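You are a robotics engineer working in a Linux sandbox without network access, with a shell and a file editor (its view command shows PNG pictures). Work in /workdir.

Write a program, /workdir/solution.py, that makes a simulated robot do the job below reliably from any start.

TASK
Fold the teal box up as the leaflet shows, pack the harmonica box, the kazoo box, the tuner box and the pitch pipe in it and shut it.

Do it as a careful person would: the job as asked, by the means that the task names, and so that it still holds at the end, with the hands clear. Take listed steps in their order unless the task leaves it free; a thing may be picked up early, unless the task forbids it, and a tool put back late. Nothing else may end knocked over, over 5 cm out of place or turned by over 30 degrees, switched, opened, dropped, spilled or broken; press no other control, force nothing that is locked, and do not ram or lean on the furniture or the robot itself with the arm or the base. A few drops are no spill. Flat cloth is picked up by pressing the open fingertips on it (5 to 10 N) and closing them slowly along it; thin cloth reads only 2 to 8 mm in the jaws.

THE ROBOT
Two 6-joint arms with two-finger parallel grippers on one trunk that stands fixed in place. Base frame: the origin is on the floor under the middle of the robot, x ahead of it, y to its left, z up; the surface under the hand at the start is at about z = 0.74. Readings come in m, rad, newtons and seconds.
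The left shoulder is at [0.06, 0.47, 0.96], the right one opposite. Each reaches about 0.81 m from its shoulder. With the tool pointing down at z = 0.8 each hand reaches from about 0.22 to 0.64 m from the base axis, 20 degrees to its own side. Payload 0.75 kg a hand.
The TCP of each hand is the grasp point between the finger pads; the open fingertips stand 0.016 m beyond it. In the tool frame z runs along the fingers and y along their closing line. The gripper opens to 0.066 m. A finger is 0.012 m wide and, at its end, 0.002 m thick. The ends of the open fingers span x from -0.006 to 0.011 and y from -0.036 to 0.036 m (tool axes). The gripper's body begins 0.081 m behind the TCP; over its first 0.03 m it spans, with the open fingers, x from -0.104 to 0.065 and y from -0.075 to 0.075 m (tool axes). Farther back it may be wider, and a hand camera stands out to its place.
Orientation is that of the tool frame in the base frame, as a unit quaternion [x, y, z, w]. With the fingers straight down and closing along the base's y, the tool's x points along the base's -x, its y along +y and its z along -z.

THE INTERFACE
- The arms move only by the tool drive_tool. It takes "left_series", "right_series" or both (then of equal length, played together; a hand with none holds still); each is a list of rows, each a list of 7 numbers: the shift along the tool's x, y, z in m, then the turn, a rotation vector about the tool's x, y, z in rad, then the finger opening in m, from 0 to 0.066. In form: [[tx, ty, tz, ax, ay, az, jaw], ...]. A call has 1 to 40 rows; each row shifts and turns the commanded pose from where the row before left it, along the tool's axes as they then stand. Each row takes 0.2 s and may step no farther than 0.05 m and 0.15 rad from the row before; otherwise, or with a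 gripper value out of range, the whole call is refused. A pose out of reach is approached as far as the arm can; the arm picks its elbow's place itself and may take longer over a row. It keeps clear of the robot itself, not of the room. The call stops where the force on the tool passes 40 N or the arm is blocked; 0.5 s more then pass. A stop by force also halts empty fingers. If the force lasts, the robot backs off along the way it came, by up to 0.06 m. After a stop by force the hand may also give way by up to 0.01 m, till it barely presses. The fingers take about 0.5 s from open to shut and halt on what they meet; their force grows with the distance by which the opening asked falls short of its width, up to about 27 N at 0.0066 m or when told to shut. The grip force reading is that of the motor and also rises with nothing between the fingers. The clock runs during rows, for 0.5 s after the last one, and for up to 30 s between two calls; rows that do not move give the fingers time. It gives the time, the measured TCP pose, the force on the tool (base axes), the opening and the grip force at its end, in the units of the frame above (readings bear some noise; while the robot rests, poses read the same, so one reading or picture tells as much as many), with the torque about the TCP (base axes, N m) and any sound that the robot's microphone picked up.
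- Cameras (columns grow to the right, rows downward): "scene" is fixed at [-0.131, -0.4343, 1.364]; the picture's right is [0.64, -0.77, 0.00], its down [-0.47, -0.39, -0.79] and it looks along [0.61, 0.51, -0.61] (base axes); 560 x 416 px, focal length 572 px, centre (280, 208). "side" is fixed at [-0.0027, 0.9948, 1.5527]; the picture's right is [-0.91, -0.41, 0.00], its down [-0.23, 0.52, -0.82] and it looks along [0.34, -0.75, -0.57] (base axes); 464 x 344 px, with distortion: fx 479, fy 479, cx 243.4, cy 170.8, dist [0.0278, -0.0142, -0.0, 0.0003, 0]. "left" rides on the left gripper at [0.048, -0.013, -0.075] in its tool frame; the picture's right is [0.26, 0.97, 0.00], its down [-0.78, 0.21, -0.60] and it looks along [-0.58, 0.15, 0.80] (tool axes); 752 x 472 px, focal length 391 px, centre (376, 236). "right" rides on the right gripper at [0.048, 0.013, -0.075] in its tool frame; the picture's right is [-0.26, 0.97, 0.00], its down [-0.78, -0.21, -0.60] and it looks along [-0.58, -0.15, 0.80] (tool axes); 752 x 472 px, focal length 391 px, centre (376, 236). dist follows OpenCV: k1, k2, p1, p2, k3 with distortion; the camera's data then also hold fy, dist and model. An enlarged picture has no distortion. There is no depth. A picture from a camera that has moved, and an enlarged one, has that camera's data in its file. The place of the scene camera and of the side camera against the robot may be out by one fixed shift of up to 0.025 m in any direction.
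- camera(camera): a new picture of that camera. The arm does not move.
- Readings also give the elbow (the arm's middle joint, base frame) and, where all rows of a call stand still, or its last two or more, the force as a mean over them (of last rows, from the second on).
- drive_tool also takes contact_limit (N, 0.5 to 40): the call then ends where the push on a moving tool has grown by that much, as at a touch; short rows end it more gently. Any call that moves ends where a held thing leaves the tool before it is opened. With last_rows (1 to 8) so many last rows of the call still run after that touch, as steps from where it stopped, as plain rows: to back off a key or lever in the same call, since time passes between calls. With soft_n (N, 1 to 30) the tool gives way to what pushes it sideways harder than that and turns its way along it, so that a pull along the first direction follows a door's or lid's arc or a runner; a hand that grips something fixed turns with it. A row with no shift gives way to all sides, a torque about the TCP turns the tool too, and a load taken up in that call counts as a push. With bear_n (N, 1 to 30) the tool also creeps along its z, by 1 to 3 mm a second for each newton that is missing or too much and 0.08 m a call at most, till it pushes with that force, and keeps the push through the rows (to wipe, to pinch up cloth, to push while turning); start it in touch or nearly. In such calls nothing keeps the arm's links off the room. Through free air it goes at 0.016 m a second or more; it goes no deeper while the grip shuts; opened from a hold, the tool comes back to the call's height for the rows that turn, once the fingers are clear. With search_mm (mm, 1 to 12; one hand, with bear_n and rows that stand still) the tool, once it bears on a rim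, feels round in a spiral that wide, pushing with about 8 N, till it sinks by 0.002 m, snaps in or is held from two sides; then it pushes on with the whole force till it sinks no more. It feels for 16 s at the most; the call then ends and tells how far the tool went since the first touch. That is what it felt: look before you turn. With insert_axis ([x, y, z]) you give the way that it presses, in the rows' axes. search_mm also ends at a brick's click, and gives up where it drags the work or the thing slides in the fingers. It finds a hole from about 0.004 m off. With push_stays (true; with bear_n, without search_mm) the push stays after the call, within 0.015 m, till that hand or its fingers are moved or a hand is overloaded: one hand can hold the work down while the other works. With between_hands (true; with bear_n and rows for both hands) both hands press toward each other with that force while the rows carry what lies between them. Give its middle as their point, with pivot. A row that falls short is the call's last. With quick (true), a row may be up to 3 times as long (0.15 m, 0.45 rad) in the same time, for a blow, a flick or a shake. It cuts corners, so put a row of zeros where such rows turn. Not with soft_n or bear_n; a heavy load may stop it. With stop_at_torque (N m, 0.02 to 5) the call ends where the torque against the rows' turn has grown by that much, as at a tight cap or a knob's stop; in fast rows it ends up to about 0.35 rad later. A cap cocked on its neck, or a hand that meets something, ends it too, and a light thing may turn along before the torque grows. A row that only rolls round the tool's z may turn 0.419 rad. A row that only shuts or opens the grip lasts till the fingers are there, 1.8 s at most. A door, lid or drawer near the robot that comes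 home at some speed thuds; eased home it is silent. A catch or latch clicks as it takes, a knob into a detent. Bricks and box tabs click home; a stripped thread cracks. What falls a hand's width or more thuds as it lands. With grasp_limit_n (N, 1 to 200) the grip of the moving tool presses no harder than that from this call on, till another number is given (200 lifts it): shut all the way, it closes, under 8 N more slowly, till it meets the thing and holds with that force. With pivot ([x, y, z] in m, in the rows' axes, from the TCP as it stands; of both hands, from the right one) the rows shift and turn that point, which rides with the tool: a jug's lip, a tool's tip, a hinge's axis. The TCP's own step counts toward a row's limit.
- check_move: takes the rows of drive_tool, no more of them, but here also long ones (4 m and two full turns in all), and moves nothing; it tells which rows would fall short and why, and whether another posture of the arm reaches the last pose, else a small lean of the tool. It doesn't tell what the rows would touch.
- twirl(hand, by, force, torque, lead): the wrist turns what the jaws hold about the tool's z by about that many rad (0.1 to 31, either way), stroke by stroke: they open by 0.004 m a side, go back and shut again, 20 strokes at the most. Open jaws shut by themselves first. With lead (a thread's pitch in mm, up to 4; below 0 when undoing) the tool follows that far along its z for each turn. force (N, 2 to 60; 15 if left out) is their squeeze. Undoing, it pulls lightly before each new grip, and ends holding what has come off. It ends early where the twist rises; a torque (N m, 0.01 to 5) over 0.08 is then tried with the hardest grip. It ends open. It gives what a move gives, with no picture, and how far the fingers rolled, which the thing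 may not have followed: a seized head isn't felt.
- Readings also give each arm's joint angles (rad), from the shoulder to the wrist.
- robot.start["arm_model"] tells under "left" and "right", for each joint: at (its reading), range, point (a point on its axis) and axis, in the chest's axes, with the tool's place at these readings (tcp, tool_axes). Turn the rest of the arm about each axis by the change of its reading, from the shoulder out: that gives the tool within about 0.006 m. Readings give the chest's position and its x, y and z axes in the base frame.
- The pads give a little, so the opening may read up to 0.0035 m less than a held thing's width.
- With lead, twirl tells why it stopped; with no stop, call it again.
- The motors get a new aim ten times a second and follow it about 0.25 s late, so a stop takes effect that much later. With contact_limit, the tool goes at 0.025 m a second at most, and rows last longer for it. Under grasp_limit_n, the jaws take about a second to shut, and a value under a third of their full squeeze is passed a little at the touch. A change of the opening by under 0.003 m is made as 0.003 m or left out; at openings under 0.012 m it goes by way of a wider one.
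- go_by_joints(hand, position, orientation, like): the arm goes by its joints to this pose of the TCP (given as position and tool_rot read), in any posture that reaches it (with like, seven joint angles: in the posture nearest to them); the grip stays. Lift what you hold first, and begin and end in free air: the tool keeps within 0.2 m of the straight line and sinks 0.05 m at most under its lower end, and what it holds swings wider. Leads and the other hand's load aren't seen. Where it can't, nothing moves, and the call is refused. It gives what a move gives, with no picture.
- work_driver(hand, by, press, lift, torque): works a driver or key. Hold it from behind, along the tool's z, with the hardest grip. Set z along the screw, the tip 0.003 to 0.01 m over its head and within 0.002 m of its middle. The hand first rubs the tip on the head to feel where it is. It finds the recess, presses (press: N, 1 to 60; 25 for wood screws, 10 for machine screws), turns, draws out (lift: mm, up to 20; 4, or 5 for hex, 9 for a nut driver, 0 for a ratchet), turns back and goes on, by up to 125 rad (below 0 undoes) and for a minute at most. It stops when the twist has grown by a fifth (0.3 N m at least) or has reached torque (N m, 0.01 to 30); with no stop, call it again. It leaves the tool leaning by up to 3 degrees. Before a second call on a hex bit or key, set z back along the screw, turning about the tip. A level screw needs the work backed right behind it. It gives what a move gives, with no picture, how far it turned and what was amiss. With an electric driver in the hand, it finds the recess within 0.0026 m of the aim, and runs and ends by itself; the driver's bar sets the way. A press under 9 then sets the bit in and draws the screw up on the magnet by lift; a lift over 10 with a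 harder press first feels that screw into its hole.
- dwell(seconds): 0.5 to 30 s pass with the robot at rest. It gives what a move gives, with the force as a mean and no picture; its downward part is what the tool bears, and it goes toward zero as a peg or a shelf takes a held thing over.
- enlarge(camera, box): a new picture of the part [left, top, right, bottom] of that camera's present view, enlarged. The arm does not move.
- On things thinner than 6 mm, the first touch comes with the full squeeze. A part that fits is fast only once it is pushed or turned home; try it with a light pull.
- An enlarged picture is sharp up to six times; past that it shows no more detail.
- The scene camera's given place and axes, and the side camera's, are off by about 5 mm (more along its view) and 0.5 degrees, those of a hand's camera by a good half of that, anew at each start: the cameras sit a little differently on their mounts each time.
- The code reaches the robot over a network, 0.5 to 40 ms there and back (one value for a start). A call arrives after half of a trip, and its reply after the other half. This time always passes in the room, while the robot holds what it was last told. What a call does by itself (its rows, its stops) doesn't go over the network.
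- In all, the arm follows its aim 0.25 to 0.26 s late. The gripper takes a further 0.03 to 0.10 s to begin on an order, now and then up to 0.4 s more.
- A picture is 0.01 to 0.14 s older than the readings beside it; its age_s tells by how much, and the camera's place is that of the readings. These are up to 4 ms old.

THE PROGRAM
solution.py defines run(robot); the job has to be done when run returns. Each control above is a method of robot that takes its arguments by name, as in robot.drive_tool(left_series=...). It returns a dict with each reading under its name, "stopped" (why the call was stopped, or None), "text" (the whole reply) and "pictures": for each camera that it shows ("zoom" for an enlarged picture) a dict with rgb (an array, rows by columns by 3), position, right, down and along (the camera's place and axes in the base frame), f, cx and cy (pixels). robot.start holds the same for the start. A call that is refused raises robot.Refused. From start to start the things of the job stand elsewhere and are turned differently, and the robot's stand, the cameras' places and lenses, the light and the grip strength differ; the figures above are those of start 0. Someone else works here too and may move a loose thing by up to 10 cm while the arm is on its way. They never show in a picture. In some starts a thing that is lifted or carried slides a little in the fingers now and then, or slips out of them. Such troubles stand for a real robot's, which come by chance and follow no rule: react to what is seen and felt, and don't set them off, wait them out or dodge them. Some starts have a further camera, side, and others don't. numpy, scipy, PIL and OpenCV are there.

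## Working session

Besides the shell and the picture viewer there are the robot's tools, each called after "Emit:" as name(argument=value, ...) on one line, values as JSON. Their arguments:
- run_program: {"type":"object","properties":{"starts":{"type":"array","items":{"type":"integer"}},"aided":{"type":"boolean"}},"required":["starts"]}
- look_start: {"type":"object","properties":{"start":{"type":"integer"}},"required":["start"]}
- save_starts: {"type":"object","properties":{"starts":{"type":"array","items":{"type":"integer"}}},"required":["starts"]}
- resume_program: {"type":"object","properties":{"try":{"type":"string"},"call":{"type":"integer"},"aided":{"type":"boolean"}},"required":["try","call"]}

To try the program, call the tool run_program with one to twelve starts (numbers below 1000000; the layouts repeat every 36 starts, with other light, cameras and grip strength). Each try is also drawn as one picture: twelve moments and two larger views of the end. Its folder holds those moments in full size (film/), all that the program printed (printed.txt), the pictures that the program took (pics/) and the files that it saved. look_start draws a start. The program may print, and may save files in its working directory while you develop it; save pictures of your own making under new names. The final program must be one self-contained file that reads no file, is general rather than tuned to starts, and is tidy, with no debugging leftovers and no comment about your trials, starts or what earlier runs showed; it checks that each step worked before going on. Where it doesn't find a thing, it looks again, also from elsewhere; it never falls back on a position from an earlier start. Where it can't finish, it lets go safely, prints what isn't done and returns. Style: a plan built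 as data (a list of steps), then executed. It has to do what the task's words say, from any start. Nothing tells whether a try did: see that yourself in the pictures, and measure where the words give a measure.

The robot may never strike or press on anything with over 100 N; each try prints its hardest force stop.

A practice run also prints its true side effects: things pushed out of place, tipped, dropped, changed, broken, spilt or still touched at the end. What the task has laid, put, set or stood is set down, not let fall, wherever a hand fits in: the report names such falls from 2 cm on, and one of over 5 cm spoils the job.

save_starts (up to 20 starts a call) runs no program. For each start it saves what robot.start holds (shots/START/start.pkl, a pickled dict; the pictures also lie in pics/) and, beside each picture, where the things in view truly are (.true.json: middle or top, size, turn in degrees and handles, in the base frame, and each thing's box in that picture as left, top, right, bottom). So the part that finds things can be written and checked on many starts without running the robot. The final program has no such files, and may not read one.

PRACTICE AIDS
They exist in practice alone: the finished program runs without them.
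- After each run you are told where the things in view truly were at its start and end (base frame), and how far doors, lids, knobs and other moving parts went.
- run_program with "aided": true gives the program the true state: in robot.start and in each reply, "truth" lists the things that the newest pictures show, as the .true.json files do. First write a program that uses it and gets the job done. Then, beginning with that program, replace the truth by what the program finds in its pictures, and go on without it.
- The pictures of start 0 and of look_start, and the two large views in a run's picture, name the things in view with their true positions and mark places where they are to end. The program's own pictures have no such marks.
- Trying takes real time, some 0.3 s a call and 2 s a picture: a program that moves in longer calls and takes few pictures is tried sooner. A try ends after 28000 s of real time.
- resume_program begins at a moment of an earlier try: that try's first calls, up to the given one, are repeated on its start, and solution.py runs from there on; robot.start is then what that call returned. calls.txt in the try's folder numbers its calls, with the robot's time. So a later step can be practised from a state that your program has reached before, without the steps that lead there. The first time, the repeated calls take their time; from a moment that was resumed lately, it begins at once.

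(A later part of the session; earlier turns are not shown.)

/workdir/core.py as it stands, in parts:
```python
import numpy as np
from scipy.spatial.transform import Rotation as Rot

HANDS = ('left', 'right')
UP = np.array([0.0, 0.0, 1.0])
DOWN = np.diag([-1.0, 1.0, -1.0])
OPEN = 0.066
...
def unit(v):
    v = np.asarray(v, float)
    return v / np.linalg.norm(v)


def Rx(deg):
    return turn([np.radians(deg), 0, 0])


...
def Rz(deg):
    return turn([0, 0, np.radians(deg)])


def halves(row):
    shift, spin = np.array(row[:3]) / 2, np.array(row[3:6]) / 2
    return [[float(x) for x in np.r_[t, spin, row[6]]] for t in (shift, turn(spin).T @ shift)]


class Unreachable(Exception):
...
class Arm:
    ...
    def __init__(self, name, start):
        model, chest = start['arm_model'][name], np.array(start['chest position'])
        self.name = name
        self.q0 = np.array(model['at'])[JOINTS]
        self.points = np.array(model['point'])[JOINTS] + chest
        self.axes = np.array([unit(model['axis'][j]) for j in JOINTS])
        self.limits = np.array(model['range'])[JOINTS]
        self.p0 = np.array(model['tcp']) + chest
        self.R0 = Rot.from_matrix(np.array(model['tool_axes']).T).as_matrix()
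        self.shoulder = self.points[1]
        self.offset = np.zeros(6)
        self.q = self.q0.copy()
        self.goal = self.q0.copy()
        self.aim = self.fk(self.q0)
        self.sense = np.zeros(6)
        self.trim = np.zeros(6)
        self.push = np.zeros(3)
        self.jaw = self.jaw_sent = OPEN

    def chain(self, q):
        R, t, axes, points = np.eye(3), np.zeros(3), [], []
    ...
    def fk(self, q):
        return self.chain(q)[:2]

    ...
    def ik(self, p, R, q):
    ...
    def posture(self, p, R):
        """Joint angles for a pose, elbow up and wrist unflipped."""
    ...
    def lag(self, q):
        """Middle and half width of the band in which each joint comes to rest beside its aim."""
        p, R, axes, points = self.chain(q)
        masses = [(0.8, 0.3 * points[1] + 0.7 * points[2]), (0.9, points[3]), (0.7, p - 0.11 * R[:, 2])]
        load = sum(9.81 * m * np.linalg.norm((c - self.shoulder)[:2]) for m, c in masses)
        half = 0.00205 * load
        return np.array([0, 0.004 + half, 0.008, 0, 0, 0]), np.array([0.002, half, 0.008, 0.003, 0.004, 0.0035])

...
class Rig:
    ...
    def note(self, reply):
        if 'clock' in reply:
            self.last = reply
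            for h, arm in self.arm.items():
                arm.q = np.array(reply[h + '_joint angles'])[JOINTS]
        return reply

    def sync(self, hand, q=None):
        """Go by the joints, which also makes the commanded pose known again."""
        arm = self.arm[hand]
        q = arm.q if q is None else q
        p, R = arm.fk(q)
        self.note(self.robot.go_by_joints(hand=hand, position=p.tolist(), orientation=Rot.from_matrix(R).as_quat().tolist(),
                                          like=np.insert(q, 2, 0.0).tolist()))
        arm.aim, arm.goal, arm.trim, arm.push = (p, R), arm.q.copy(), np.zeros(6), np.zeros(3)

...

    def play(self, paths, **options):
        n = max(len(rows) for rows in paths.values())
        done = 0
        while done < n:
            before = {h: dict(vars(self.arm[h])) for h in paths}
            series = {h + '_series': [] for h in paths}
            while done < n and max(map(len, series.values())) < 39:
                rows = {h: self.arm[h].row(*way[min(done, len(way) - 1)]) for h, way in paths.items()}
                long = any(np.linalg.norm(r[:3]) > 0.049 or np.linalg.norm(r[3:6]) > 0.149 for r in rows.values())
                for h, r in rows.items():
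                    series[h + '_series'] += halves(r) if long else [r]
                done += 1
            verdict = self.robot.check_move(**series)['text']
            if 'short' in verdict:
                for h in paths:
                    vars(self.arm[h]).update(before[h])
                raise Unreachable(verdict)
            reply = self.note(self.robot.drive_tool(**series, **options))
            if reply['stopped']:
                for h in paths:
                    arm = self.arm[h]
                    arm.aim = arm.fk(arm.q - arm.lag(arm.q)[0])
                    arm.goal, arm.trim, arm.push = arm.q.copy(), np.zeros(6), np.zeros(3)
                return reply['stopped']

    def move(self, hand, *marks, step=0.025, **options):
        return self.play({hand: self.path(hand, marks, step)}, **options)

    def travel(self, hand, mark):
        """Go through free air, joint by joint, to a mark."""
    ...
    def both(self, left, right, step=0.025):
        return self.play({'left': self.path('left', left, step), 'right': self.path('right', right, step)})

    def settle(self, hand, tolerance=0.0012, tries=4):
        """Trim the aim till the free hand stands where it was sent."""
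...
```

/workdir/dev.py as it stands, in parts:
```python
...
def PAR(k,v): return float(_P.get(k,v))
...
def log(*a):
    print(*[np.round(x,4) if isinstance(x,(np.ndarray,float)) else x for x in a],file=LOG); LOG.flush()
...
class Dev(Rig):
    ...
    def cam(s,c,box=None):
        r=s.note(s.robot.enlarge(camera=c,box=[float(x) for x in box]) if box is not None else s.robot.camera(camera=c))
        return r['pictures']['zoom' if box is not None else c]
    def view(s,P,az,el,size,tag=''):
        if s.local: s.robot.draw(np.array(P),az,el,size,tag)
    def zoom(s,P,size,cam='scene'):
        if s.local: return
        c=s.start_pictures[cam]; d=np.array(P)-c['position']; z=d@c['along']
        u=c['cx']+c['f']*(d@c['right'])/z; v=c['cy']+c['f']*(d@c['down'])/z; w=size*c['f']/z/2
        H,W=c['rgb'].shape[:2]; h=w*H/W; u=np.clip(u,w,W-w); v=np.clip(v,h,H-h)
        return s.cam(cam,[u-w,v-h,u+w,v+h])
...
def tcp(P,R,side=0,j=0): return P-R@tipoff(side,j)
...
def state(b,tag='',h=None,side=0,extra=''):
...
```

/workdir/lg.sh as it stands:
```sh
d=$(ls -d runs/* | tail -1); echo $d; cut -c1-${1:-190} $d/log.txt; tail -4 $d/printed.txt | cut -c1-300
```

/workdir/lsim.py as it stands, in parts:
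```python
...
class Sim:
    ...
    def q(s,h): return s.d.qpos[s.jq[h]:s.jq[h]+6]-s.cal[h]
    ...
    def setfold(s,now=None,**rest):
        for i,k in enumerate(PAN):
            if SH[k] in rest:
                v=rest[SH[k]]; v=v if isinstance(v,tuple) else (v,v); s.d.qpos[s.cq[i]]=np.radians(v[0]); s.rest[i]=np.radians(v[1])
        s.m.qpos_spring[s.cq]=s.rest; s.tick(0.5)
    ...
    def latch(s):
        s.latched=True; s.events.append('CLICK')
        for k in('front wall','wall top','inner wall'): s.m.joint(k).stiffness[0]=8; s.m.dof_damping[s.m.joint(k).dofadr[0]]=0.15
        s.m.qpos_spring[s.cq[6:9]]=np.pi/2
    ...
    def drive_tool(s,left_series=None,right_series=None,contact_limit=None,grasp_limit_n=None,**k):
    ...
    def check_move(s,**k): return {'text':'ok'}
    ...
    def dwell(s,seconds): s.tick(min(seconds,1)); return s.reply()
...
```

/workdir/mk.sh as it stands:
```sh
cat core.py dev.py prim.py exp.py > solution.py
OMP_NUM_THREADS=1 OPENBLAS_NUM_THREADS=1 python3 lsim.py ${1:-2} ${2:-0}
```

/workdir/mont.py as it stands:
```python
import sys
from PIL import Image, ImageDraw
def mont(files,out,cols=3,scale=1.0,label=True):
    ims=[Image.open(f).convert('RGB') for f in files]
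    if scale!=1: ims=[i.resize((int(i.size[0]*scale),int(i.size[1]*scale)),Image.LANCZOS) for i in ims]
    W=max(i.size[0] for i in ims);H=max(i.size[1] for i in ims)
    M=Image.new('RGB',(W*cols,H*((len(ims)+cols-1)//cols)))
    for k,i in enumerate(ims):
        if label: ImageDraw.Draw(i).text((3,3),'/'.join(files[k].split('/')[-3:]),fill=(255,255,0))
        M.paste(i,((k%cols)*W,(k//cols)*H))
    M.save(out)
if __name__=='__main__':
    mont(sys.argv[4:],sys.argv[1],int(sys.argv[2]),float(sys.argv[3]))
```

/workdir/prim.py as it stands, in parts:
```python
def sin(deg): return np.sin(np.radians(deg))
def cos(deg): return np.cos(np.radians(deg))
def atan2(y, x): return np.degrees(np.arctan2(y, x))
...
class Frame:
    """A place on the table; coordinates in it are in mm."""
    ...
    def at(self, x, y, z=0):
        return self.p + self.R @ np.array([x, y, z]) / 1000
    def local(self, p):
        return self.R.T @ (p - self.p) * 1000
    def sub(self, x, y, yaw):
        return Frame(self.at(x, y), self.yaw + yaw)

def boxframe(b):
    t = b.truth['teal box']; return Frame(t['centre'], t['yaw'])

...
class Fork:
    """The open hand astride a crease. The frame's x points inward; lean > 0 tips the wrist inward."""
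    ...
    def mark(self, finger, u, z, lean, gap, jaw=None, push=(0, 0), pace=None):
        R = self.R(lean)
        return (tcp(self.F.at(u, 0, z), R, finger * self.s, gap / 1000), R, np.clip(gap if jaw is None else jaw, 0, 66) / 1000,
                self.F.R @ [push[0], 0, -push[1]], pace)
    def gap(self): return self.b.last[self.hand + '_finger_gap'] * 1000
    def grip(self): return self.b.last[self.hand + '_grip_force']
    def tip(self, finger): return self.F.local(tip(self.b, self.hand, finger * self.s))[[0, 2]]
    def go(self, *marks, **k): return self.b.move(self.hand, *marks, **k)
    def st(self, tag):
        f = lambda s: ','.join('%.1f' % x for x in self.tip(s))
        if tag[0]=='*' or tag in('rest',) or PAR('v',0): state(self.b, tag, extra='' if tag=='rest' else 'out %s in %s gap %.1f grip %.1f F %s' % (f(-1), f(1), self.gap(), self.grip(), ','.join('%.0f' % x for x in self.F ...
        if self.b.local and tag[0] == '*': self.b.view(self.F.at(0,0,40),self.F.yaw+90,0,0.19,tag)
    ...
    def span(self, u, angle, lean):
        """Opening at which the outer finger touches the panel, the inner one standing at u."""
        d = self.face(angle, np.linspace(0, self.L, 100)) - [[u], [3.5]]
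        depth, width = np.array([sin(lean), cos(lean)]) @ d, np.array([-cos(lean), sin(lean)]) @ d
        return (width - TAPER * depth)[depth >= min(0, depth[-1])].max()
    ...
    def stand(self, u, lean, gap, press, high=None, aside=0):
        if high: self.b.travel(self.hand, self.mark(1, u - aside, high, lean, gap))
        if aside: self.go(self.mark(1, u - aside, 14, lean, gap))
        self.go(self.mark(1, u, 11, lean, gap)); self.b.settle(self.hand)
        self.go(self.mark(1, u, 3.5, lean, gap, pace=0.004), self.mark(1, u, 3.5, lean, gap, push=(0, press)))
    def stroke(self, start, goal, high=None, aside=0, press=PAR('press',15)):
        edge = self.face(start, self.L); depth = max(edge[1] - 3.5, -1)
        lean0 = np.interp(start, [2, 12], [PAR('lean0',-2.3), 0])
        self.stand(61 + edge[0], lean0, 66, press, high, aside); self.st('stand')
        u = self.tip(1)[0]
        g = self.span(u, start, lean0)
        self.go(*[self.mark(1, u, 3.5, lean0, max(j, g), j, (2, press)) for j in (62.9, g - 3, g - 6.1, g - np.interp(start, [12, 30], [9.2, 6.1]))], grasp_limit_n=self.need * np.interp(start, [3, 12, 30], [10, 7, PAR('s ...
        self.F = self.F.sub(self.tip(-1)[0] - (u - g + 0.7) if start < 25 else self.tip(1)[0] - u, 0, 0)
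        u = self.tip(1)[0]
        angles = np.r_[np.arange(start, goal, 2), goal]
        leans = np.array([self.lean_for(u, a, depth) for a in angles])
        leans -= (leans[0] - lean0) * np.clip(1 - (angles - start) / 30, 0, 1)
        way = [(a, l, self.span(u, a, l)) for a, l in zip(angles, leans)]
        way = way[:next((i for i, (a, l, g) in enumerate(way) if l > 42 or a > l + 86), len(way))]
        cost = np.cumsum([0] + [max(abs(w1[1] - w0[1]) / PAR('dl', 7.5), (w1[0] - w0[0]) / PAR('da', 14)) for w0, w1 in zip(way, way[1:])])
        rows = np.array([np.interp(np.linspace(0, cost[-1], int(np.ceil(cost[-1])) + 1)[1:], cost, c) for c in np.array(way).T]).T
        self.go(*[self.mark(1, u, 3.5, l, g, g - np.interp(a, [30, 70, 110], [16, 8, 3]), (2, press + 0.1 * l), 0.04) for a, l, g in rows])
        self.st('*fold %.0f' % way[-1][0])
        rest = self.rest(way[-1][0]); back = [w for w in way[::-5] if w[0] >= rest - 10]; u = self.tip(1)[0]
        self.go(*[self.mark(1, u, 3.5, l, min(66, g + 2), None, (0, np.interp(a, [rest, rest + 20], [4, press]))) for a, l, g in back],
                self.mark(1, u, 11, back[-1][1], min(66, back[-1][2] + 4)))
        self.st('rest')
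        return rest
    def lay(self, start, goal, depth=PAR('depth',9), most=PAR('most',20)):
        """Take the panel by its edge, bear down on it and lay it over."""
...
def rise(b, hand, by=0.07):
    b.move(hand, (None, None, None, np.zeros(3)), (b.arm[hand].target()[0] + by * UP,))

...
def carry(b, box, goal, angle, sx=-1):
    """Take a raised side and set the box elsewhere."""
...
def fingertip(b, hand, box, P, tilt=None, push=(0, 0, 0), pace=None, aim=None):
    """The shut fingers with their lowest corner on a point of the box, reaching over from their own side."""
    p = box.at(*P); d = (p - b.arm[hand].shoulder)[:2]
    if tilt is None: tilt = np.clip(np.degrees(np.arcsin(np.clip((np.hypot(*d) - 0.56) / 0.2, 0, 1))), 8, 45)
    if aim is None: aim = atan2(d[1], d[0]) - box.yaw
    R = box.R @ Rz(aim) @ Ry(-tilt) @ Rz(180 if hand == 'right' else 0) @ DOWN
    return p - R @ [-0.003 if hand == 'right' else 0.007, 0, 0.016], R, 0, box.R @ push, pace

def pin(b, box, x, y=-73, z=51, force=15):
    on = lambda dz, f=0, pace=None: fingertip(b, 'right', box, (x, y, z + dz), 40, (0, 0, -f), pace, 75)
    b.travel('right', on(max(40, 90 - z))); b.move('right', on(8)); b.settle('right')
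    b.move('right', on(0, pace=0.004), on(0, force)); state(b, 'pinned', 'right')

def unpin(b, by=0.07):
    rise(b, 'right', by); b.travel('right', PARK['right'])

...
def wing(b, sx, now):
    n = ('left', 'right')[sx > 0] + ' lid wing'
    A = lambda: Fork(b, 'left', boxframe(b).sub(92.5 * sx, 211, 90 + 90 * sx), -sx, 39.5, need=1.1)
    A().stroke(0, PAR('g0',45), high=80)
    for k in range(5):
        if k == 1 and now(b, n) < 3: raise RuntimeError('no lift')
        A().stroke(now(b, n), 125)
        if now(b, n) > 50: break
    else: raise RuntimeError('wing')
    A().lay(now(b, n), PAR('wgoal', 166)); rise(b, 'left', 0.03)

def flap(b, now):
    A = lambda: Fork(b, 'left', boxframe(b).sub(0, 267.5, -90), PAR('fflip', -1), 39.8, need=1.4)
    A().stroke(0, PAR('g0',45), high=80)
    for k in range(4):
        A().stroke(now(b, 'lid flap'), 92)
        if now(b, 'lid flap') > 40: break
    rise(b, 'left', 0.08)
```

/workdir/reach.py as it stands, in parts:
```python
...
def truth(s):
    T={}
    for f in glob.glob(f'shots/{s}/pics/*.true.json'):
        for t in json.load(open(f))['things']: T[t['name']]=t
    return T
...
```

```bash
cd /workdir && cat > exp.py <<'EOF'
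PARK={'right':([0.33,-0.2,0.93],DOWN,0.0),'left':([0.38,0.33,0.93],DOWN,0.066)}
def now(b,n): return b.truth['teal box '+n]['now']
def run(robot):
    b=Dev(robot)
    for h in HANDS: b.sync(h)
    b.cam('side'); b.cam('scene')
    state(b,'EARS')
    sx=-1; f=Fork(b, 'left', boxframe(b).sub(92.5 * sx, 211, 90 + 90 * sx), -sx, 39.5)
    def st(t): log(t,'%.1f'%b.last['clock'],'LW %.1f LID %.1f BW %.1f'%(now(b,'left lid wing'),now(b,'lid'),now(b,'back wall')),'out',f.tip(-1).round(1),'in',f.tip(1).round(1),'gap %.1f grip %.1f'%(f.gap(),f.grip()),np.round(b.last['left_ft_force']),np.round(b.last['left_ft_torque'],2),b.truth['teal box lid']['centre'])
    lean0=-2.3; press=18
    f.stand(21,lean0,66,press,80); st('stand'); b.zoom(f.F.at(-20,0,10),0.12,'scene'); b.cam('left')
    u=f.tip(1)[0]; g=f.span(u,0,lean0)
    f.go(*[f.mark(1, u, 3.5, lean0, max(j, g), j, (2, press)) for j in (62.9, g - 3, g - 6.1, g - 9.2)], grasp_limit_n=11); st('touch'); b.zoom(f.F.at(-20,0,10),0.12,'scene'); b.cam('left'); st('pics')
    g=f.gap(); u=f.tip(1)[0]
    for l in (-1,0.5,2,4,7):
        f.go(f.mark(1,u,3.5,l,f.gap(),g-16,(2,press))); st('lean %.1f'%l)
    b.zoom(f.F.at(-20,0,10),0.12,'scene')
EOF
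cat core.py dev.py prim.py exp.py > solution.py
```

```text
(no output)
```

Emit:
resume_program(try="034_start2", call=497, aided=true)

```text
start 2: the program ran to its end; ended at 504 s after 27 calls; force stops 0; side effects: kit box lid is still touched; kit box left dust is still touched; picture: runs/036_start2/film.png
truly, at the start (base frame, m): teal box middle [0.399, 0.106, 0.741], turned 19.0 degrees; harmonica box middle [0.383, -0.19, 0.759], turned -88.0 degrees; teal box inside top [0.398, 0.107, 0.743], turned 19.0 degrees; kazoo box middle [0.456, -0.186, 0.759], turned -85.0 degrees; tuner box middle [0.309, -0.195, 0.759], turned -91.0 degrees; pitch pipe middle [0.533, -0.181, 0.757], turned -86.0 degrees; goods board middle [0.423, -0.188, 0.744], turned -86.0 degrees; teal box left side middle [0.285, 0.066, 0.741], turned to 0.0 degrees (shut 90.0, open 0.0); teal box left front ear middle [0.318, -0.031, 0.741], turned to -0.0 degrees (shut 90.0, open 0.0); teal box left back ear middle [0.252, 0.161, 0.741], turned to 0.0 degrees (shut 90.0, open 0.0); teal box inner wall middle [0.449, -0.041, 0.741], turned to -0.0 degrees (shut 90.0, open 0.0); teal box front wall middle [0.432, 0.01, 0.741], turned to -0.0 degrees (shut 90.0, open 0.0); teal box wall top middle [0.441, -0.016, 0.741], turned to -0.0 degrees (shut 90.0, open 0.0); teal box back wall middle [0.366, 0.201, 0.741], turned to -0.0 degrees (shut 90.0, open 0.0); teal box left lid wing middle [0.229, 0.258, 0.741], turned to 0.0 degrees (shut 90.0, open 0.0); teal box lid middle [0.334, 0.291, 0.741], turned to 0.0 degrees (shut 90.0, open 0.0)
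truly, at the end (base frame, m): teal box middle [0.428, 0.121, 0.742], turned 0.0 degrees; harmonica box middle [0.383, -0.19, 0.759], turned -88.0 degrees; teal box inside top [0.428, 0.123, 0.743], turned 0.0 degrees; kazoo box middle [0.456, -0.186, 0.759], turned -85.0 degrees; tuner box middle [0.309, -0.195, 0.759], turned -91.0 degrees; pitch pipe middle [0.533, -0.181, 0.757], turned -86.0 degrees; teal box left lid wing middle [0.317, 0.32, 0.746], turned to 13.1 degrees (shut 90.0, open 0.0); teal box lid middle [0.427, 0.317, 0.741], turned to 0.1 degrees (shut 90.0, open 0.0); teal box lid flap middle [0.427, 0.408, 0.741], turned to 0.2 degrees (shut 90.0, open 0.0); teal box left back ear middle [0.357, 0.2, 0.766], turned to 76.9 degrees (shut 90.0, open 0.0); teal box back wall middle [0.428, 0.222, 0.742], turned to -0.1 degrees (shut 90.0, open 0.0); goods board middle [0.423, -0.188, 0.744], turned -86.0 degrees; recorder foot joint middle [0.325, 0.539, 0.763], turned -91.0 degrees; teal box left side middle [0.331, 0.121, 0.766], turned to 88.7 degrees (shut 90.0, open 0.0); teal box right lid wing middle [0.538, 0.321, 0.742], turned to 0.3 degrees (shut 90.0, open 0.0); teal box right back ear middle [0.498, 0.201, 0.766], turned to 76.0 degrees (shut 90.0, open 0.0)
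truly, parts that move: teal box left side turns from 90 (shut) to 0 (open) degrees: 0 at the start, 0 to 88.7 on the way, 88.7 at the end; teal box left front ear turns from 90 (shut) to 0 (open) degrees: -0 at the start, -0 to -0 on the way, -0 at the end; teal box left back ear turns from 90 (shut) to 0 (open) degrees: 0 at the start, 0 to 76.9 on the way, 76.9 at the end; teal box inner wall turns from 90 (shut) to 0 (open) degrees: -0 at the start, -0 to -0 on the way, -0 at the end; teal box front wall turns from 90 (shut) to 0 (open) degrees: -0 at the start, -0 to -0 on the way, -0 at the end; teal box wall top turns from 90 (shut) to 0 (open) degrees: -0 at the start, -0 to -0 on the way, -0 at the end; teal box back wall turns from 90 (shut) to 0 (open) degrees: -0 at the start, -0.1 to -0 on the way, -0.1 at the end; teal box left lid wing turns from 90 (shut) to 0 (open) degrees: 0 at the start, 0 to 13.1 on the way, 13.1 at the end
```

```bash
cd /workdir; sh lg.sh 190; d=$(ls -d runs/* | tail -1); python3 mont.py tmp/m.png 3 0.8 $(ls $d/pics/*zoom.png) $(ls $d/pics/*left.png)
```

```text
runs/036_start2
486 EARS box 430,120,0 LS=89 LB=77 RB=76 
stand 492.0 LW 0.2 LID 0.1 BW -0.1 out [-46.7  -1. ] in [19.2  1.6] gap 66.0 grip 0.1 [ 1. -1. 17.] [ 0.12 -0.37 -0.04] [0.43, 0.317, 0.741]
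touch 498.7 LW 0.7 LID 0.0 BW -0.0 out [-40.6  -0.7] in [14.2  1.5] gap 54.8 grip 10.6 [-0. -1. 13.] [-0.02 -0.6  -0.13] [0.428, 0.317, 0.741]
pics 498.7 LW 0.7 LID 0.0 BW -0.0 out [-40.6  -0.7] in [14.2  1.5] gap 54.8 grip 10.6 [-0. -1. 13.] [-0.02 -0.6  -0.13] [0.428, 0.317, 0.741]
lean -1.0 500.1 LW 3.1 LID 0.0 BW -0.1 out [-40.3   1.2] in [8.2 1.8] gap 48.5 grip 9.5 [-4.  3. 14.] [-0.13 -0.56 -0.02] [0.427, 0.317, 0.741]
lean 0.5 501.0 LW 5.1 LID 0.0 BW -0.1 out [-41.1   2.3] in [7.4 1.3] gap 48.5 grip 9.8 [-10.   5.  20.] [ 0.07 -0.76 -0.04] [0.427, 0.317, 0.741]
lean 2.0 501.7 LW 6.8 LID 0.0 BW -0.1 out [-40.5   3.6] in [7.9 1.5] gap 48.5 grip 9.4 [-10.   6.  21.] [-0.06 -0.7   0.07] [0.427, 0.317, 0.741]
lean 4.0 502.5 LW 9.0 LID 0.0 BW -0.1 out [-40.5   5.1] in [7.7 1.5] gap 48.3 grip 9.8 [-10.   5.  22.] [ 0.11 -0.85 -0.08] [0.427, 0.317, 0.741]
lean 7.0 503.8 LW 13.1 LID 0.1 BW -0.1 out [-39.4   8.3] in [8.2 1.9] gap 48.0 grip 11.9 [-11.   6.  22.] [-0.02 -0.84 -0.06] [0.427, 0.317, 0.741]
```

View /workdir/tmp/m.png

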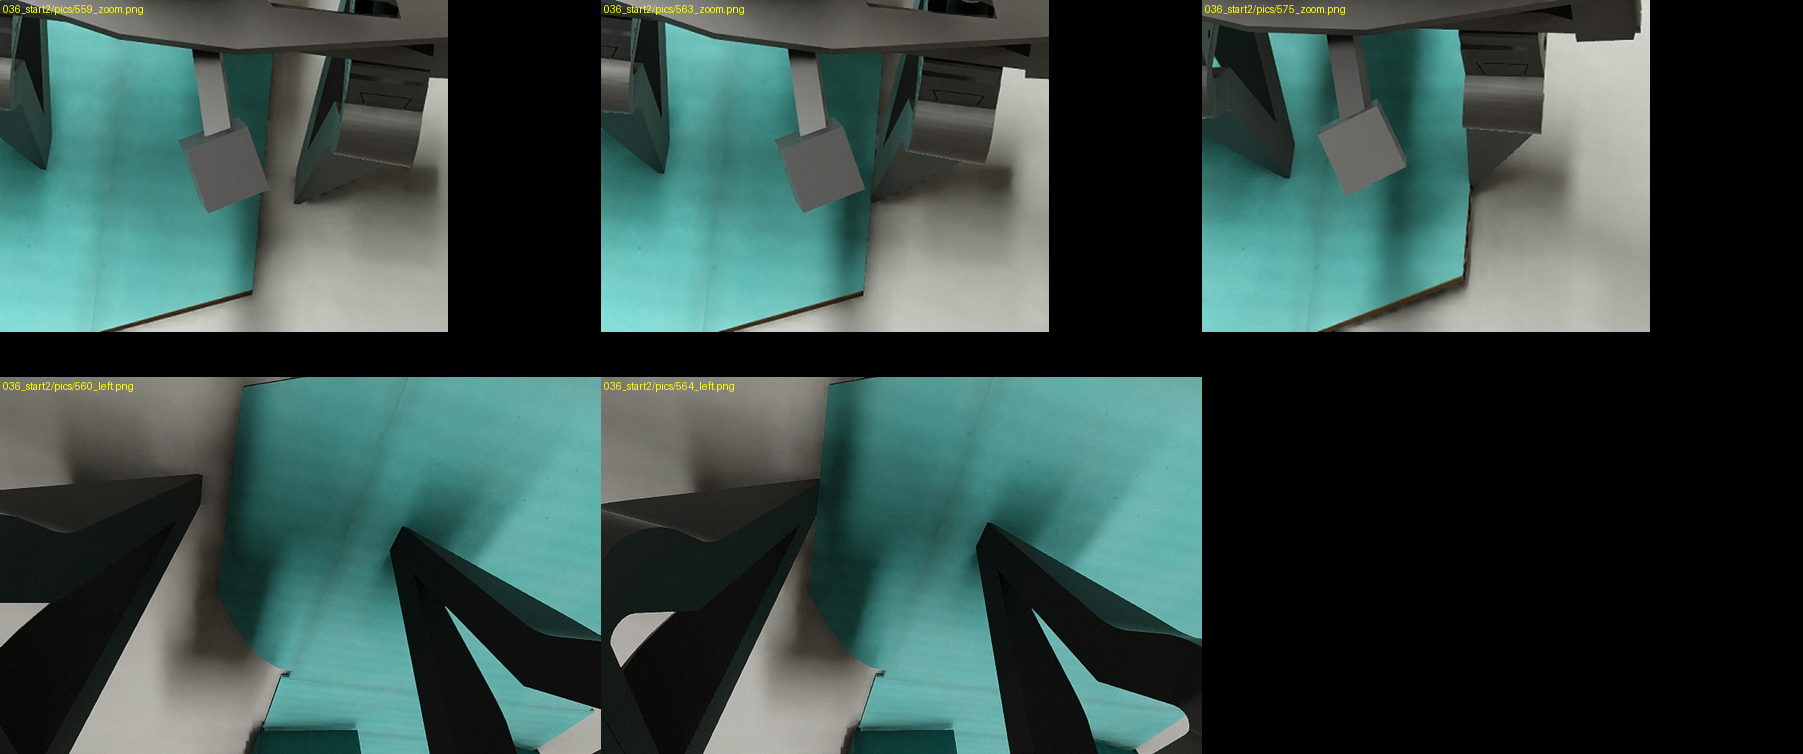

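```bash
cd /workdir
sed -i 's/imp=5,/imp=40,/; s/mu=1.0,/mu=0.7,/' lsim.py && python3 - <<'EOF'
s=open('prim.py').read()
s=s.replace("PAR('dl', 7.5)","PAR('dl', 4)").replace("PAR('da', 14)","PAR('da', 6)")
s=s.replace("""self.mark(1, u, 3.5, lean, gap, push=(0, press)))
""","""self.mark(1, u, 3.5, lean, gap, push=(0, press)))
        self.F.p[2] += np.clip(self.tip(1)[1] - 3.2, -4, 4) / 1000
        self.go(self.mark(1, u, 3.5, lean, gap, push=(0, press)))
""")
s=s.replace("""        return Frame(self.at(x, y), self.yaw + yaw)""","""        frame = Frame(self.at(x, y), self.yaw + yaw); frame.p[2] = self.p[2]
        return frame""")
s=s.replace("""press=PAR('press',15)):
""","""press=PAR('press',17)):
        press *= self.need
""")
s=s.replace("tag in('rest',)","tag in('rest','touch')").replace("need=1.4","need=1.3").replace("PAR('g0',45)","PAR('g0',40)")
open('prim.py','w').write(s)
EOF
cat > exp.py <<'EOF'
PARK={'right':([0.33,-0.2,0.93],DOWN,0.0),'left':([0.38,0.33,0.93],DOWN,0.066)}
def now(b,n): return b.truth['teal box '+n]['now']
def run(robot):
    b=Dev(robot)
    for h in HANDS: b.sync(h)
    if b.local: robot.setfold(LS=(90,82),RS=(90,82),LF=(90,77),RF=(90,77),FW=90,WT=90,IW=90,LB=77,RB=77); robot.latch(); b.note(robot.dwell(seconds=0.5))
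    b.cam('side'); b.cam('scene')
    state(b,'EARS')
    wing(b,-1,now); wing(b,1,now); flap(b,now)
    b.travel('left',PARK['left'])
    state(b,'END'); b.zoom(boxframe(b).at(0,100,20),0.5,'scene')
EOF
BOX="(0.43,0.12,0)" sh mk.sh | cut -c1-110 | grep -v touch
```

```text
TEXT CLICK
2 EARS box 429,119,0 LS=90 RS=90 FW=90 LF=90 RF=90 LB=77 RB=77 WT=90 IW=90 
14 *fold 40 LW=34 out -32.2,23.1 in 10.2,3.5 gap 46.7 grip 8.4 F -11,3,26
16 rest LW=14 
23 *fold 76 LW=74 out -16.1,33.1 in 16.4,4.0 gap 43.6 grip 5.2 F -14,4,31
26 rest LW=35 
35 *fold 125 LW=125 out 10.2,17.1 in 26.1,4.0 gap 20.6 grip 0.2 F -12,4,30
37 rest LW=70 
41 *grip LW=73 out -10.3,29.5 in -7.8,30.0 gap 2.5 grip 22.0 F 5,-1,3
44 *swung box 426,120,0 LW=136 out 18.8,22.1 in 20.4,20.6 gap 2.2 grip 22.0 F -18,4,18
47 *laid LW=166 out 23.7,9.2 in 35.5,3.4 gap 13.1 grip 0.0 F 2,-1,16
54 *rest box 420,121,0 LW=93 out -20.7,52.6 in 15.3,52.4 gap 36.0 grip 0.0 F 8,-3,-7
66 *fold 40 RW=39 out -30.6,25.6 in 20.3,3.2 gap 55.6 grip 11.0 F -9,3,33
68 rest RW=14 
78 *fold 76 RW=78 out -15.0,32.8 in 17.2,4.2 gap 43.0 grip 5.0 F -6,1,38
STOP force 40
79 rest RW=40 
91 *fold 114 RW=110 out 7.3,16.0 in 29.1,3.6 gap 25.0 grip 0.0 F -5,2,37
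93 rest box 417,121,1 RW=60 
96 *grip RW=64 out -14.8,26.4 in -10.6,27.2 gap 4.3 grip 22.0 F 13,-3,10
99 *swung box 413,122,1 RW=136 out 22.0,20.9 in 23.6,19.5 gap 2.2 grip 22.0 F -7,2,29
102 *laid RW=164 out 28.2,9.1 in 40.7,3.5 gap 13.7 grip 0.0 F -6,1,35
109 *rest box 417,125,1 RW=93 out -18.2,53.2 in 17.8,53.3 gap 36.0 grip 0.0 F 13,-4,7
122 *fold 40 FL=11 out -28.3,20.9 in 9.8,3.3 gap 42.0 grip 0.0 F -6,-6,30
124 rest 
132 *fold 73 box 413,124,1 FL=73 out -14.8,32.3 in 17.6,3.4 gap 43.5 grip 0.5 F -7,-9,33
135 rest FL=37 
143 *fold 92 box 403,121,0 FL=97 out -3.0,19.8 in 29.8,3.0 gap 36.8 grip 0.0 F -4,-8,33
145 rest box 399,119,-1 FL=52 
148 END box 399,119,-1 LS=90 RS=90 FW=90 LF=90 RF=90 LB=77 RB=77 WT=90 IW=90 FL=50 LW=90 RW=89 
sim 148s real 20s
```

```bash
cd /workdir && python3 - <<'EOF'
s=open('prim.py').read()
s=s.replace("""        self.go(self.mark(1, u, 3.5, lean, gap, push=(0, press)))
    def stroke""","""        self.go(self.mark(1, u, 3.5, lean, gap, push=(0, press)))
        return press + np.clip(press + 6 - self.b.last[self.hand + '_ft_force'][2], -5, 5)
    def stroke""")
s=s.replace("self.stand(61 + edge[0], lean0, 66, press, high, aside)","press = self.stand(61 + edge[0], lean0, 66, press, high, aside)")
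s=s.replace("press + 0.1 * l","press + 0.05 * l")
s=s.replace("A().stroke(now(b, 'lid flap'), 92)\n        if now(b, 'lid flap') > 40","A().stroke(now(b, 'lid flap'), 86)\n        if now(b, 'lid flap') > 36")
open('prim.py','w').write(s)
EOF
cat core.py dev.py prim.py exp.py > solution.py
```

```text
(no output)
```

Emit:
resume_program(try="034_start2", call=497, aided=true)

```text
start 2: the program ran to its end; ended at 663 s after 173 calls; force stops 2, the hardest at 45 N; side effects: none; picture: runs/037_start2/film.png
truly, at the start (base frame, m): teal box middle [0.399, 0.106, 0.741], turned 19.0 degrees; harmonica box middle [0.383, -0.19, 0.759], turned -88.0 degrees; teal box inside top [0.398, 0.107, 0.743], turned 19.0 degrees; kazoo box middle [0.456, -0.186, 0.759], turned -85.0 degrees; tuner box middle [0.309, -0.195, 0.759], turned -91.0 degrees; pitch pipe middle [0.533, -0.181, 0.757], turned -86.0 degrees; goods board middle [0.423, -0.188, 0.744], turned -86.0 degrees; teal box left side middle [0.285, 0.066, 0.741], turned to 0.0 degrees (shut 90.0, open 0.0); teal box left front ear middle [0.318, -0.031, 0.741], turned to -0.0 degrees (shut 90.0, open 0.0); teal box left back ear middle [0.252, 0.161, 0.741], turned to 0.0 degrees (shut 90.0, open 0.0); teal box inner wall middle [0.449, -0.041, 0.741], turned to -0.0 degrees (shut 90.0, open 0.0); teal box front wall middle [0.432, 0.01, 0.741], turned to -0.0 degrees (shut 90.0, open 0.0); teal box wall top middle [0.441, -0.016, 0.741], turned to -0.0 degrees (shut 90.0, open 0.0); teal box back wall middle [0.366, 0.201, 0.741], turned to -0.0 degrees (shut 90.0, open 0.0); teal box left lid wing middle [0.229, 0.258, 0.741], turned to 0.0 degrees (shut 90.0, open 0.0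); teal box lid middle [0.334, 0.291, 0.741], turned to 0.0 degrees (shut 90.0, open 0.0)
truly, at the end (base frame, m): teal box middle [0.409, 0.126, 0.742], turned 0.0 degrees; harmonica box middle [0.383, -0.19, 0.759], turned -88.0 degrees; teal box inside top [0.409, 0.127, 0.743], turned 0.0 degrees; kazoo box middle [0.456, -0.186, 0.759], turned -85.0 degrees; tuner box middle [0.309, -0.195, 0.759], turned -91.0 degrees; pitch pipe middle [0.533, -0.181, 0.757], turned -86.0 degrees; teal box left lid wing middle [0.317, 0.325, 0.76], turned to 89.3 degrees (shut 90.0, open 0.0); teal box lid middle [0.409, 0.322, 0.741], turned to 0.0 degrees (shut 90.0, open 0.0); teal box lid flap middle [0.409, 0.409, 0.753], turned to 36.3 degrees (shut 90.0, open 0.0); goods board middle [0.423, -0.188, 0.744], turned -86.0 degrees; teal box left back ear middle [0.338, 0.205, 0.766], turned to 76.7 degrees (shut 90.0, open 0.0); teal box back wall middle [0.409, 0.226, 0.742], turned to -0.0 degrees (shut 90.0, open 0.0); teal box right lid wing middle [0.514, 0.325, 0.755], turned to 46.0 degrees (shut 90.0, open 0.0); teal box right back ear middle [0.479, 0.205, 0.766], turned to 75.8 degrees (shut 90.0, open 0.0); teal box left side middle [0.312, 0.126, 0.766], turned to 88.7 degrees (shut 90.0, open 0.0); recorder foot joint middle [0.325, 0.539, 0.763], turned -91.0 degrees
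truly, parts that move: teal box left side turns from 90 (shut) to 0 (open) degrees: 0 at the start, 0 to 88.7 on the way, 88.7 at the end; teal box left front ear turns from 90 (shut) to 0 (open) degrees: -0 at the start, -0 to -0 on the way, -0 at the end; teal box left back ear turns from 90 (shut) to 0 (open) degrees: 0 at the start, 0 to 76.9 on the way, 76.7 at the end; teal box inner wall turns from 90 (shut) to 0 (open) degrees: -0 at the start, -0 to -0 on the way, -0 at the end; teal box front wall turns from 90 (shut) to 0 (open) degrees: -0 at the start, -0 to -0 on the way, -0 at the end; teal box wall top turns from 90 (shut) to 0 (open) degrees: -0 at the start, -0 to -0 on the way, -0 at the end; teal box back wall turns from 90 (shut) to 0 (open) degrees: -0 at the start, -0.1 to -0 on the way, -0 at the end; teal box left lid wing turns from 90 (shut) to 0 (open) degrees: 0 at the start, 0 to 165.8 on the way, 89.3 at the end
```

```bash
cd /workdir; sh lg.sh 110
```

```text
runs/037_start2
486 EARS box 430,120,0 LS=89 LB=77 RB=76 
504 touch out -39.3,0.7 in 18.2,3.2 gap 57.5 grip 10.6 F -1,1,19
506 *fold 40 LW=39 out -30.7,25.5 in 17.6,3.7 gap 53.0 grip 8.1 F -11,3,26
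508 rest LW=14 
519 touch out -36.6,3.1 in 20.4,3.2 gap 57.0 grip 6.1 F 2,-1,23
522 *fold 74 LW=74 out -16.0,33.6 in 19.4,4.2 gap 46.0 grip 5.8 F -10,5,30
525 rest LW=33 
535 touch LW=37 out -29.2,3.4 in 21.8,3.7 gap 51.0 grip 4.9 F -2,1,13
538 *fold 105 LW=108 out 0.7,23.1 in 22.8,4.4 gap 29.0 grip 0.1 F -6,2,25
540 rest LW=53 
546 *grip LW=56 out -19.8,25.1 in -14.4,26.0 gap 5.5 grip 23.2 F 7,-4,2
552 *swung box 427,121,0 LW=143 out 24.3,19.5 in 27.1,17.1 gap 3.7 grip 23.1 F -10,5,15
554 *laid LW=166 out 26.6,7.4 in 38.0,2.2 gap 12.5 grip 0.1 F -1,1,30
561 *rest box 417,119,-1 LW=90 out -20.0,53.8 in 16.0,53.8 gap 36.0 grip 0.1 F 10,-4,-5
581 touch RS=89 out -39.2,1.5 in 23.7,3.9 gap 63.0 grip 11.3 F -11,3,23
583 *fold 40 RW=40 out -30.0,26.3 in 24.4,3.5 gap 59.0 grip 10.6 F -13,4,25
585 rest RW=15 
596 touch out -41.2,3.6 in 21.8,3.4 gap 63.0 grip 5.3 F -17,6,23
STOP stopped in row 12 (left hand): the held thing left the tool; the commanded pose is now the measured one
600 *fold 83 RW=90 out -7.2,33.8 in 25.5,5.5 gap 43.2 grip 0.1 F 1,1,3
STOP stopped in row 1 (left hand): the held thing left the tool; the commanded pose is now the measured one
601 rest 
607 *grip box 412,121,0 RW=47 out -0.2,29.8 in -0.2,29.8 gap 0.0 grip 17.7 F -14,5,-7
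611 *swung box 408,120,1 out 37.7,3.0 in 37.7,3.0 gap 0.0 grip 18.2 F -5,1,8
614 *laid box 402,121,2 out 33.6,6.7 in 44.1,2.0 gap 11.5 grip 0.0 F 0,-1,21
620 *rest box 408,124,0 out -15.3,49.4 in 20.7,49.5 gap 36.0 grip 0.0 F 12,-3,2
642 touch box 408,127,0 out -43.2,1.1 in 17.0,3.5 gap 60.2 grip 13.9 F -3,-6,30
644 *fold 40 FL=40 out -29.6,26.9 in 20.0,5.1 gap 54.2 grip 8.5 F -6,-9,31
STOP stopped in row 2 (left hand): the force on the tool passed its limit at 45 N (the readings are from after
645 rest FL=15 
656 touch out -37.5,3.1 in 21.2,3.5 gap 58.7 grip 8.3 F -0,1,27
659 *fold 77 FL=77 out -13.2,34.9 in 21.6,5.5 gap 45.5 grip 6.8 F -6,-8,32
STOP stopped in row 2 (left hand): the force on the tool passed its limit at 44 N (the readings are from after
660 rest FL=67 
663 END box 409,126,0 LS=89 RS=89 LB=77 RB=76 FL=36 LW=89 RW=46 
```

```bash
cd /workdir && python3 - <<'EOF'
s=open('core.py').read()
a=s.index("    def play(self"); e=s.index("    def move(self")
s=s[:a]+'''    def play(self, paths, holding=False, **options):
        """Send rows to the hands; gives the reason if they were stopped."""
        n = max(len(rows) for rows in paths.values())
        done = 0
        while done < n:
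            before = {h: dict(vars(self.arm[h])) for h in paths}
            series, sent = {h + '_series': [] for h in paths}, []
            while done < n and len(sent) < 39:
                rows = {h: self.arm[h].row(*way[min(done, len(way) - 1)]) for h, way in paths.items()}
                long = any(np.linalg.norm(r[:3]) > 0.049 or np.linalg.norm(r[3:6]) > 0.149 for r in rows.values())
                for h, r in rows.items():
                    series[h + '_series'] += halves(r) if long else [r]
                done += 1
                sent += [done] * (1 + long)
            verdict = self.robot.check_move(**series)['text']
            if 'short' in verdict:
                for h in paths:
                    vars(self.arm[h]).update(before[h])
                raise Unreachable(verdict)
            stopped = self.note(self.robot.drive_tool(**series, **options))['stopped']
            if stopped:
                for h in paths:
                    arm = self.arm[h]
                    arm.aim = arm.fk(arm.q - arm.lag(arm.q)[0])
                    arm.goal, arm.trim, arm.push, arm.lost = arm.q.copy(), np.zeros(6), np.zeros(3), True
                row = re.search(r'in row (\\d+)', stopped)
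                if holding or 'held thing' not in stopped or not row:
                    return stopped
                done = sent[int(row.group(1)) - 1]

'''+s[e:]
s=s.replace("import numpy as np\n","import re\n\nimport numpy as np\n",1)
s=s.replace("        self.jaw = self.jaw_sent = OPEN\n","        self.jaw = self.jaw_sent = OPEN\n        self.lost = False\n")
s=s.replace("arm.aim, arm.goal, arm.trim, arm.push = (p, R), arm.q.copy(), np.zeros(6), np.zeros(3)","arm.aim, arm.goal, arm.trim, arm.push, arm.lost = (p, R), arm.q.copy(), np.zeros(6), np.zeros(3), False")
s=s.replace("""        arm = self.arm[hand]
        q0, q1 = arm.goal, arm.posture""","""        arm = self.arm[hand]
        if arm.lost:
            self.sync(hand)
        q0, q1 = arm.goal, arm.posture""")
open('core.py','w').write(s)
s=open('prim.py').read()
s=s.replace("for w in way[::-5] if w[0] >= rest - 10]","for w in way[::-3] if w[0] >= rest - 8]")
s=s.replace("np.interp(a, [rest, rest + 20], [4, press])))","np.interp(a, [rest, rest + 20], [3, 8])))")
s=s.replace("""                self.mark(1, u, 11, back[-1][1], min(66, back[-1][2] + 4)))
""","""                self.mark(1, u, 11, back[-1][1], min(66, back[-1][2] + 4)))
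        if self.b.arm[self.hand].lost:
            self.go((None, None, OPEN)); rise(self.b, self.hand, 0.03); self.b.sync(self.hand)
""")
s+='''
def back(wall, lid, flap, r, off=1.5):
    """A point r along the flap, off from its middle toward its outer face, in the box's Y and Z."""
    along = lambda a: np.array([cos(a), sin(a)])
    return np.array([76.5, 1.5]) + 48 * along(wall) + 143 * along(wall + lid) + r * along(wall + lid + flap) + off * along(wall + lid + flap - 90)

def between(keys, n):
    keys = np.array(keys, float)
    return [k0 + u * (k1 - k0) for k0, k1 in zip(keys, keys[1:]) for u in np.arange(1, n + 1) / n]

def raise_back(b, box, flap):
    on_floor = lambda z, f=0, pace=None: fingertip(b, 'right', box, (0, -5, z), None, (0, 0, -f), pace, 90)
    b.travel('right', on_floor(90)); b.move('right', on_floor(11)); b.settle('right'); b.move('right', on_floor(3, pace=0.004), on_floor(3, 15)); state(b, 'floor', 'right')
    f = Fork(b, 'left', box.sub(0, 0, -90), -1)
    def on(wall, lid, bent, gap, r=20, lean=None):
        y, z = back(wall, lid, bent, r, 0)
        return f.mark(0, -y, z, wall + lid + bent - 90 if lean is None else lean, gap)
    held = max(flap, 58)
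    y, z = back(0, 0, flap, 22, 0)
    b.travel('left', f.mark(0, -y, 90, -25, 50)); b.move('left', f.mark(0, -y, 55, -25, 50)); b.settle('left')
    b.move('left', f.mark(0, -y + 3, 22, -25, 50), on(0, 0, held, 0), on(0, 0, held, 0), grasp_limit_n=200); f.st('*grip')
    keys = [(0, 0, held), (25, 6, flap + 5), (60, 6, flap), (92, 5, flap - 3)]
    for k in range(3):
        b.move('left', *[on(*w, 0) for w in between(keys[k:k + 2], 6)]); f.st('*up')
    b.move('left', *[on(*w, 0) for w in between([keys[-1], (46, 0, flap + 3)], 8)]); f.st('*down')
    b.move('left', on(46, 0, flap + 3, 40), on(46, 0, flap + 3, 40), on(46, 0, flap + 3, 40, 70)); f.st('*free')
    b.travel('left', PARK['left']); unpin(b, 0.09)

GOODS = {'tuner box': (62, 44, 22, -46, 30), 'pitch pipe': (48, 48, 19, -46, -33), 'kazoo box': (100, 30, 22, 7, 2), 'harmonica box': (108, 34, 23, 53, 2)}
def pack(b, box, name):
    length, width, height, x, y = GOODS[name]
    t, arm = b.truth[name], b.arm['right']
    d = np.array(t['centre']) - arm.shoulder
    heading = atan2(d[1], d[0])
    yaw = heading - 90 if 'pipe' in name else (t['yaw'] - heading + 70) % 180 - 70 + heading - 90
    here, there = Frame(t['centre'], yaw), box.sub(x, y, 0)
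    here.p[2], there.p[2] = 0.748, 0.743
    def on(F, z, gap, pace=None, along=0):
        R = F.R @ Rx(tilt) @ Rz(-90) @ DOWN
        return tcp(F.at(0, 0, 8 + z), R) - R[:, 2] * along / 1000, R, min(66, gap) / 1000, None, pace
    for tilt in range(0, 36, 3):
        try:
            for F in (here, there):
                for z in (0, 70): arm.posture(*on(F, z, 0)[:2]); p, R = on(F, z, 0)[:2]; arm.ik(p + 0.008 * unit(p - arm.shoulder), R, arm.posture(p, R))
            break
        except Unreachable: pass
    b.travel('right', on(here, 70, width + 24)); b.move('right', on(here, 25, width + 24)); b.settle('right')
    b.move('right', on(here, 0, width + 24), on(here, 0, 0), on(here, 0, 0), grasp_limit_n=200)
    state(b, '%s tilt %d gap %.1f' % (name, tilt, 1000 * b.last['right_finger_gap']))
    b.move('right', on(here, 70, 0), holding=True); b.travel('right', on(there, 75, 0)); b.move('right', on(there, 30, 0), holding=True); b.settle('right')
    b.move('right', on(there, 5, 0, 0.012), on(there, 0, 0, 0.003), holding=True)
    b.move('right', on(there, 0, width + 5), on(there, 0, width + 5), on(there, 25, width + 5, 0.012), on(there, 80, width + 5))
    t = b.truth[name]; log('   at', boxframe(b).local(np.array(t['centre'])).round(0), round(t['yaw'] - box.yaw), 'tilt', t['tilt'])

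def shut(b, box, wall, flap):
    def left(P, push=(0, 0, 0), pace=None):
        R = box.R @ Rx(-40) @ Rz(90) @ DOWN
        return box.at(*P) - R @ [0.002, 0, 0.016], R, 0, box.R @ push, pace
    def right(P, push=(0, 0, 0), pace=None, tilt=40):
        R = box.R @ Rx(tilt) @ Rz(-90) @ DOWN
        return box.at(*P) - R @ [0.002, 0, 0.016], R, 0, box.R @ push, pace
    def off(heading, axis): return 1.5 + 5 * abs(cos(heading - 90 - (axis - 90)))
    def at_left(wall, lid, bent, clear=0): return left((50, *back(wall, lid, bent, 18, 1.5 + 5 * abs(sin(wall + lid + bent - 140)) + clear)))
    def at_right(wall, lid, bent, r, clear=0, push=(0, 0, 0)): return right((PAR('rx', -40), *back(wall, lid, bent, r, 1.5 + 5 * abs(sin(wall + lid + bent - 220)) + clear)), push)
    def see(tag, h): state(b, tag, h); b.view(box.at(0, 20, 90), box.yaw + 180, 0, 0.36, tag)
    pin(b, box, 0)
    start = at_left(wall, 0, flap, 25)
    b.travel('left', (start[0] + 0.06 * UP, *start[1:3])); b.move('left', start); b.settle('left')
    keys = [(wall, 0, flap), (90, 8, flap + 2), (91, 30, flap + 2), (91, 50, flap + 2)]
    b.move('left', at_left(*keys[0]))
    for k in range(3):
        b.move('left', *[at_left(*w) for w in between(keys[k:k + 2], 6)]); see('over', 'left')
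    b.move('right', (None, None, None, np.zeros(3)), right((0, -100, 70)), right((PAR('rx', -40), -110, 165)), at_right(*keys[-1], 22, 14)); b.settle('right')
    b.move('right', at_right(*keys[-1], 22), at_right(91, 53, flap + 2, 22)); see('both', 'right')
    b.move('left', at_left(*keys[-1], 20), left((50, 60, 165)), left((20, 110, 80)), left((0, 100, 36))); b.settle('left'); see('behind', 'left')
    b.move('left', left((0, 82, 36), pace=0.006)); see('stop', 'left')
    top = PAR('top', 112)
    keys = [(91, 53, flap + 2, 0, 0), (90, 57, 65, 4, -4), (90, 63, 90, 7, -3), (90, 69, top, 8, -1), (90, 78, top - 6, 7, -1)]
    for k in range(4):
        ws = between(keys[k:k + 2], 5)
        b.both([left((0, 82, 36), (0, -w[3], 0)) for w in ws], [at_right(*w[:3], 22, 0, (0, w[3], w[4])) for w in ws]); see('tuck', 'right')
    y, z = back(90, 78, 98, 22, 14)
    b.both([left((0, 82, 36))], [right((PAR('rx', -40), y, z + 3))]); see('let go', 'right')
    b.move('right', right((-20, y - 5, 100)), right((0, -50, 95), tilt=25), right((0, -52, 80), tilt=25), right((0, -55, 53), (0, 0, -5), 0.008, 25), right((0, -55, 53), (0, 0, -12), tilt=25)); see('pressed', 'right')
    b.move('left', left((0, 100, 36)), left((0, 110, 100))); rise(b, 'right'); b.travel('left', PARK['left']); b.travel('right', PARK['right']); see('SHUT', None)
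'''
open('prim.py','w').write(s)
EOF
cat > exp.py <<'EOF'
PARK={'right':([0.33,-0.2,0.93],DOWN,0.0),'left':([0.30,0.42,1.0],DOWN,0.066)}
def now(b,n): return b.truth['teal box '+n]['now']
def run(robot):
    b=Dev(robot)
    for h in HANDS: b.sync(h)
    if b.local: robot.setfold(LS=(90,82),RS=(90,82),LF=(90,77),RF=(90,77),FW=90,WT=90,IW=90,LB=77,RB=77,LW=89,RW=89,FL=36); robot.latch(); b.note(robot.dwell(seconds=0.5)); robot.hide=('side',)
    b.cam('side'); b.cam('scene')
    state(b,'WINGS')
    carry(b,boxframe(b),Frame((0.36,0.07),-20),89); b.travel('left',PARK['left'])
    raise_back(b,boxframe(b),now(b,'lid flap'))
    for n in GOODS: pack(b,boxframe(b),n)
    shut(b,boxframe(b),now(b,'back wall'),now(b,'lid flap'))
EOF
BOX="(0.41,0.126,0)" sh mk.sh | cut -c1-130
```

```text
<module>:205 | run:698 | pack:649 | travel:224 | posture:116 | ik:103 Unreachable('right arm: joint at its end [5.53272490e-01 5.1
TEXT CLICK
2 WINGS box 409,125,0 LS=90 RS=90 FW=90 LF=90 RF=90 LB=77 RB=77 WT=90 IW=90 FL=36 LW=89 RW=89 
10 held 
15 carried box 358,70,-19 
28 floor  tip -1.1 -0.6 4.6 F -3 -6 26
33 *grip FL=52 out -279.5,18.4 in -278.0,19.4 gap 1.8 grip 22.0 F 2,-10,10
35 *up BW=16 LID=17 FL=39 out -248.9,110.8 in -247.1,111.4 gap 1.8 grip 22.0 F -0,2,-11
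37 *up tilt2 BW=18 LID=55 FL=26 out -155.2,181.9 in -153.5,181.5 gap 1.8 grip 22.0 F -5,-11,-10
TEXT TOUCH leftrail/rightfore
38 *up tilt12 box 366,72,-22 BW=21 LB=79 RB=79 LID=68 out -82.2,215.5 in -80.6,214.2 gap 2.1 grip 22.0 F -45,-37,-9
40 *down box 360,73,-19 BW=14 LID=42 FL=29 out -209.8,153.9 in -208.1,154.1 gap 1.8 grip 22.0 F 3,12,-6
42 *free BW=3 LID=36 FL=35 out -235.0,208.3 in -195.1,211.9 gap 40.0 grip 0.0 F 1,2,-7
57 tuner box tilt 24 gap 43.1 LB=77 RB=77 
   at [-45.  32.  14.] -90 tilt 0
sim 68s real 12s
```

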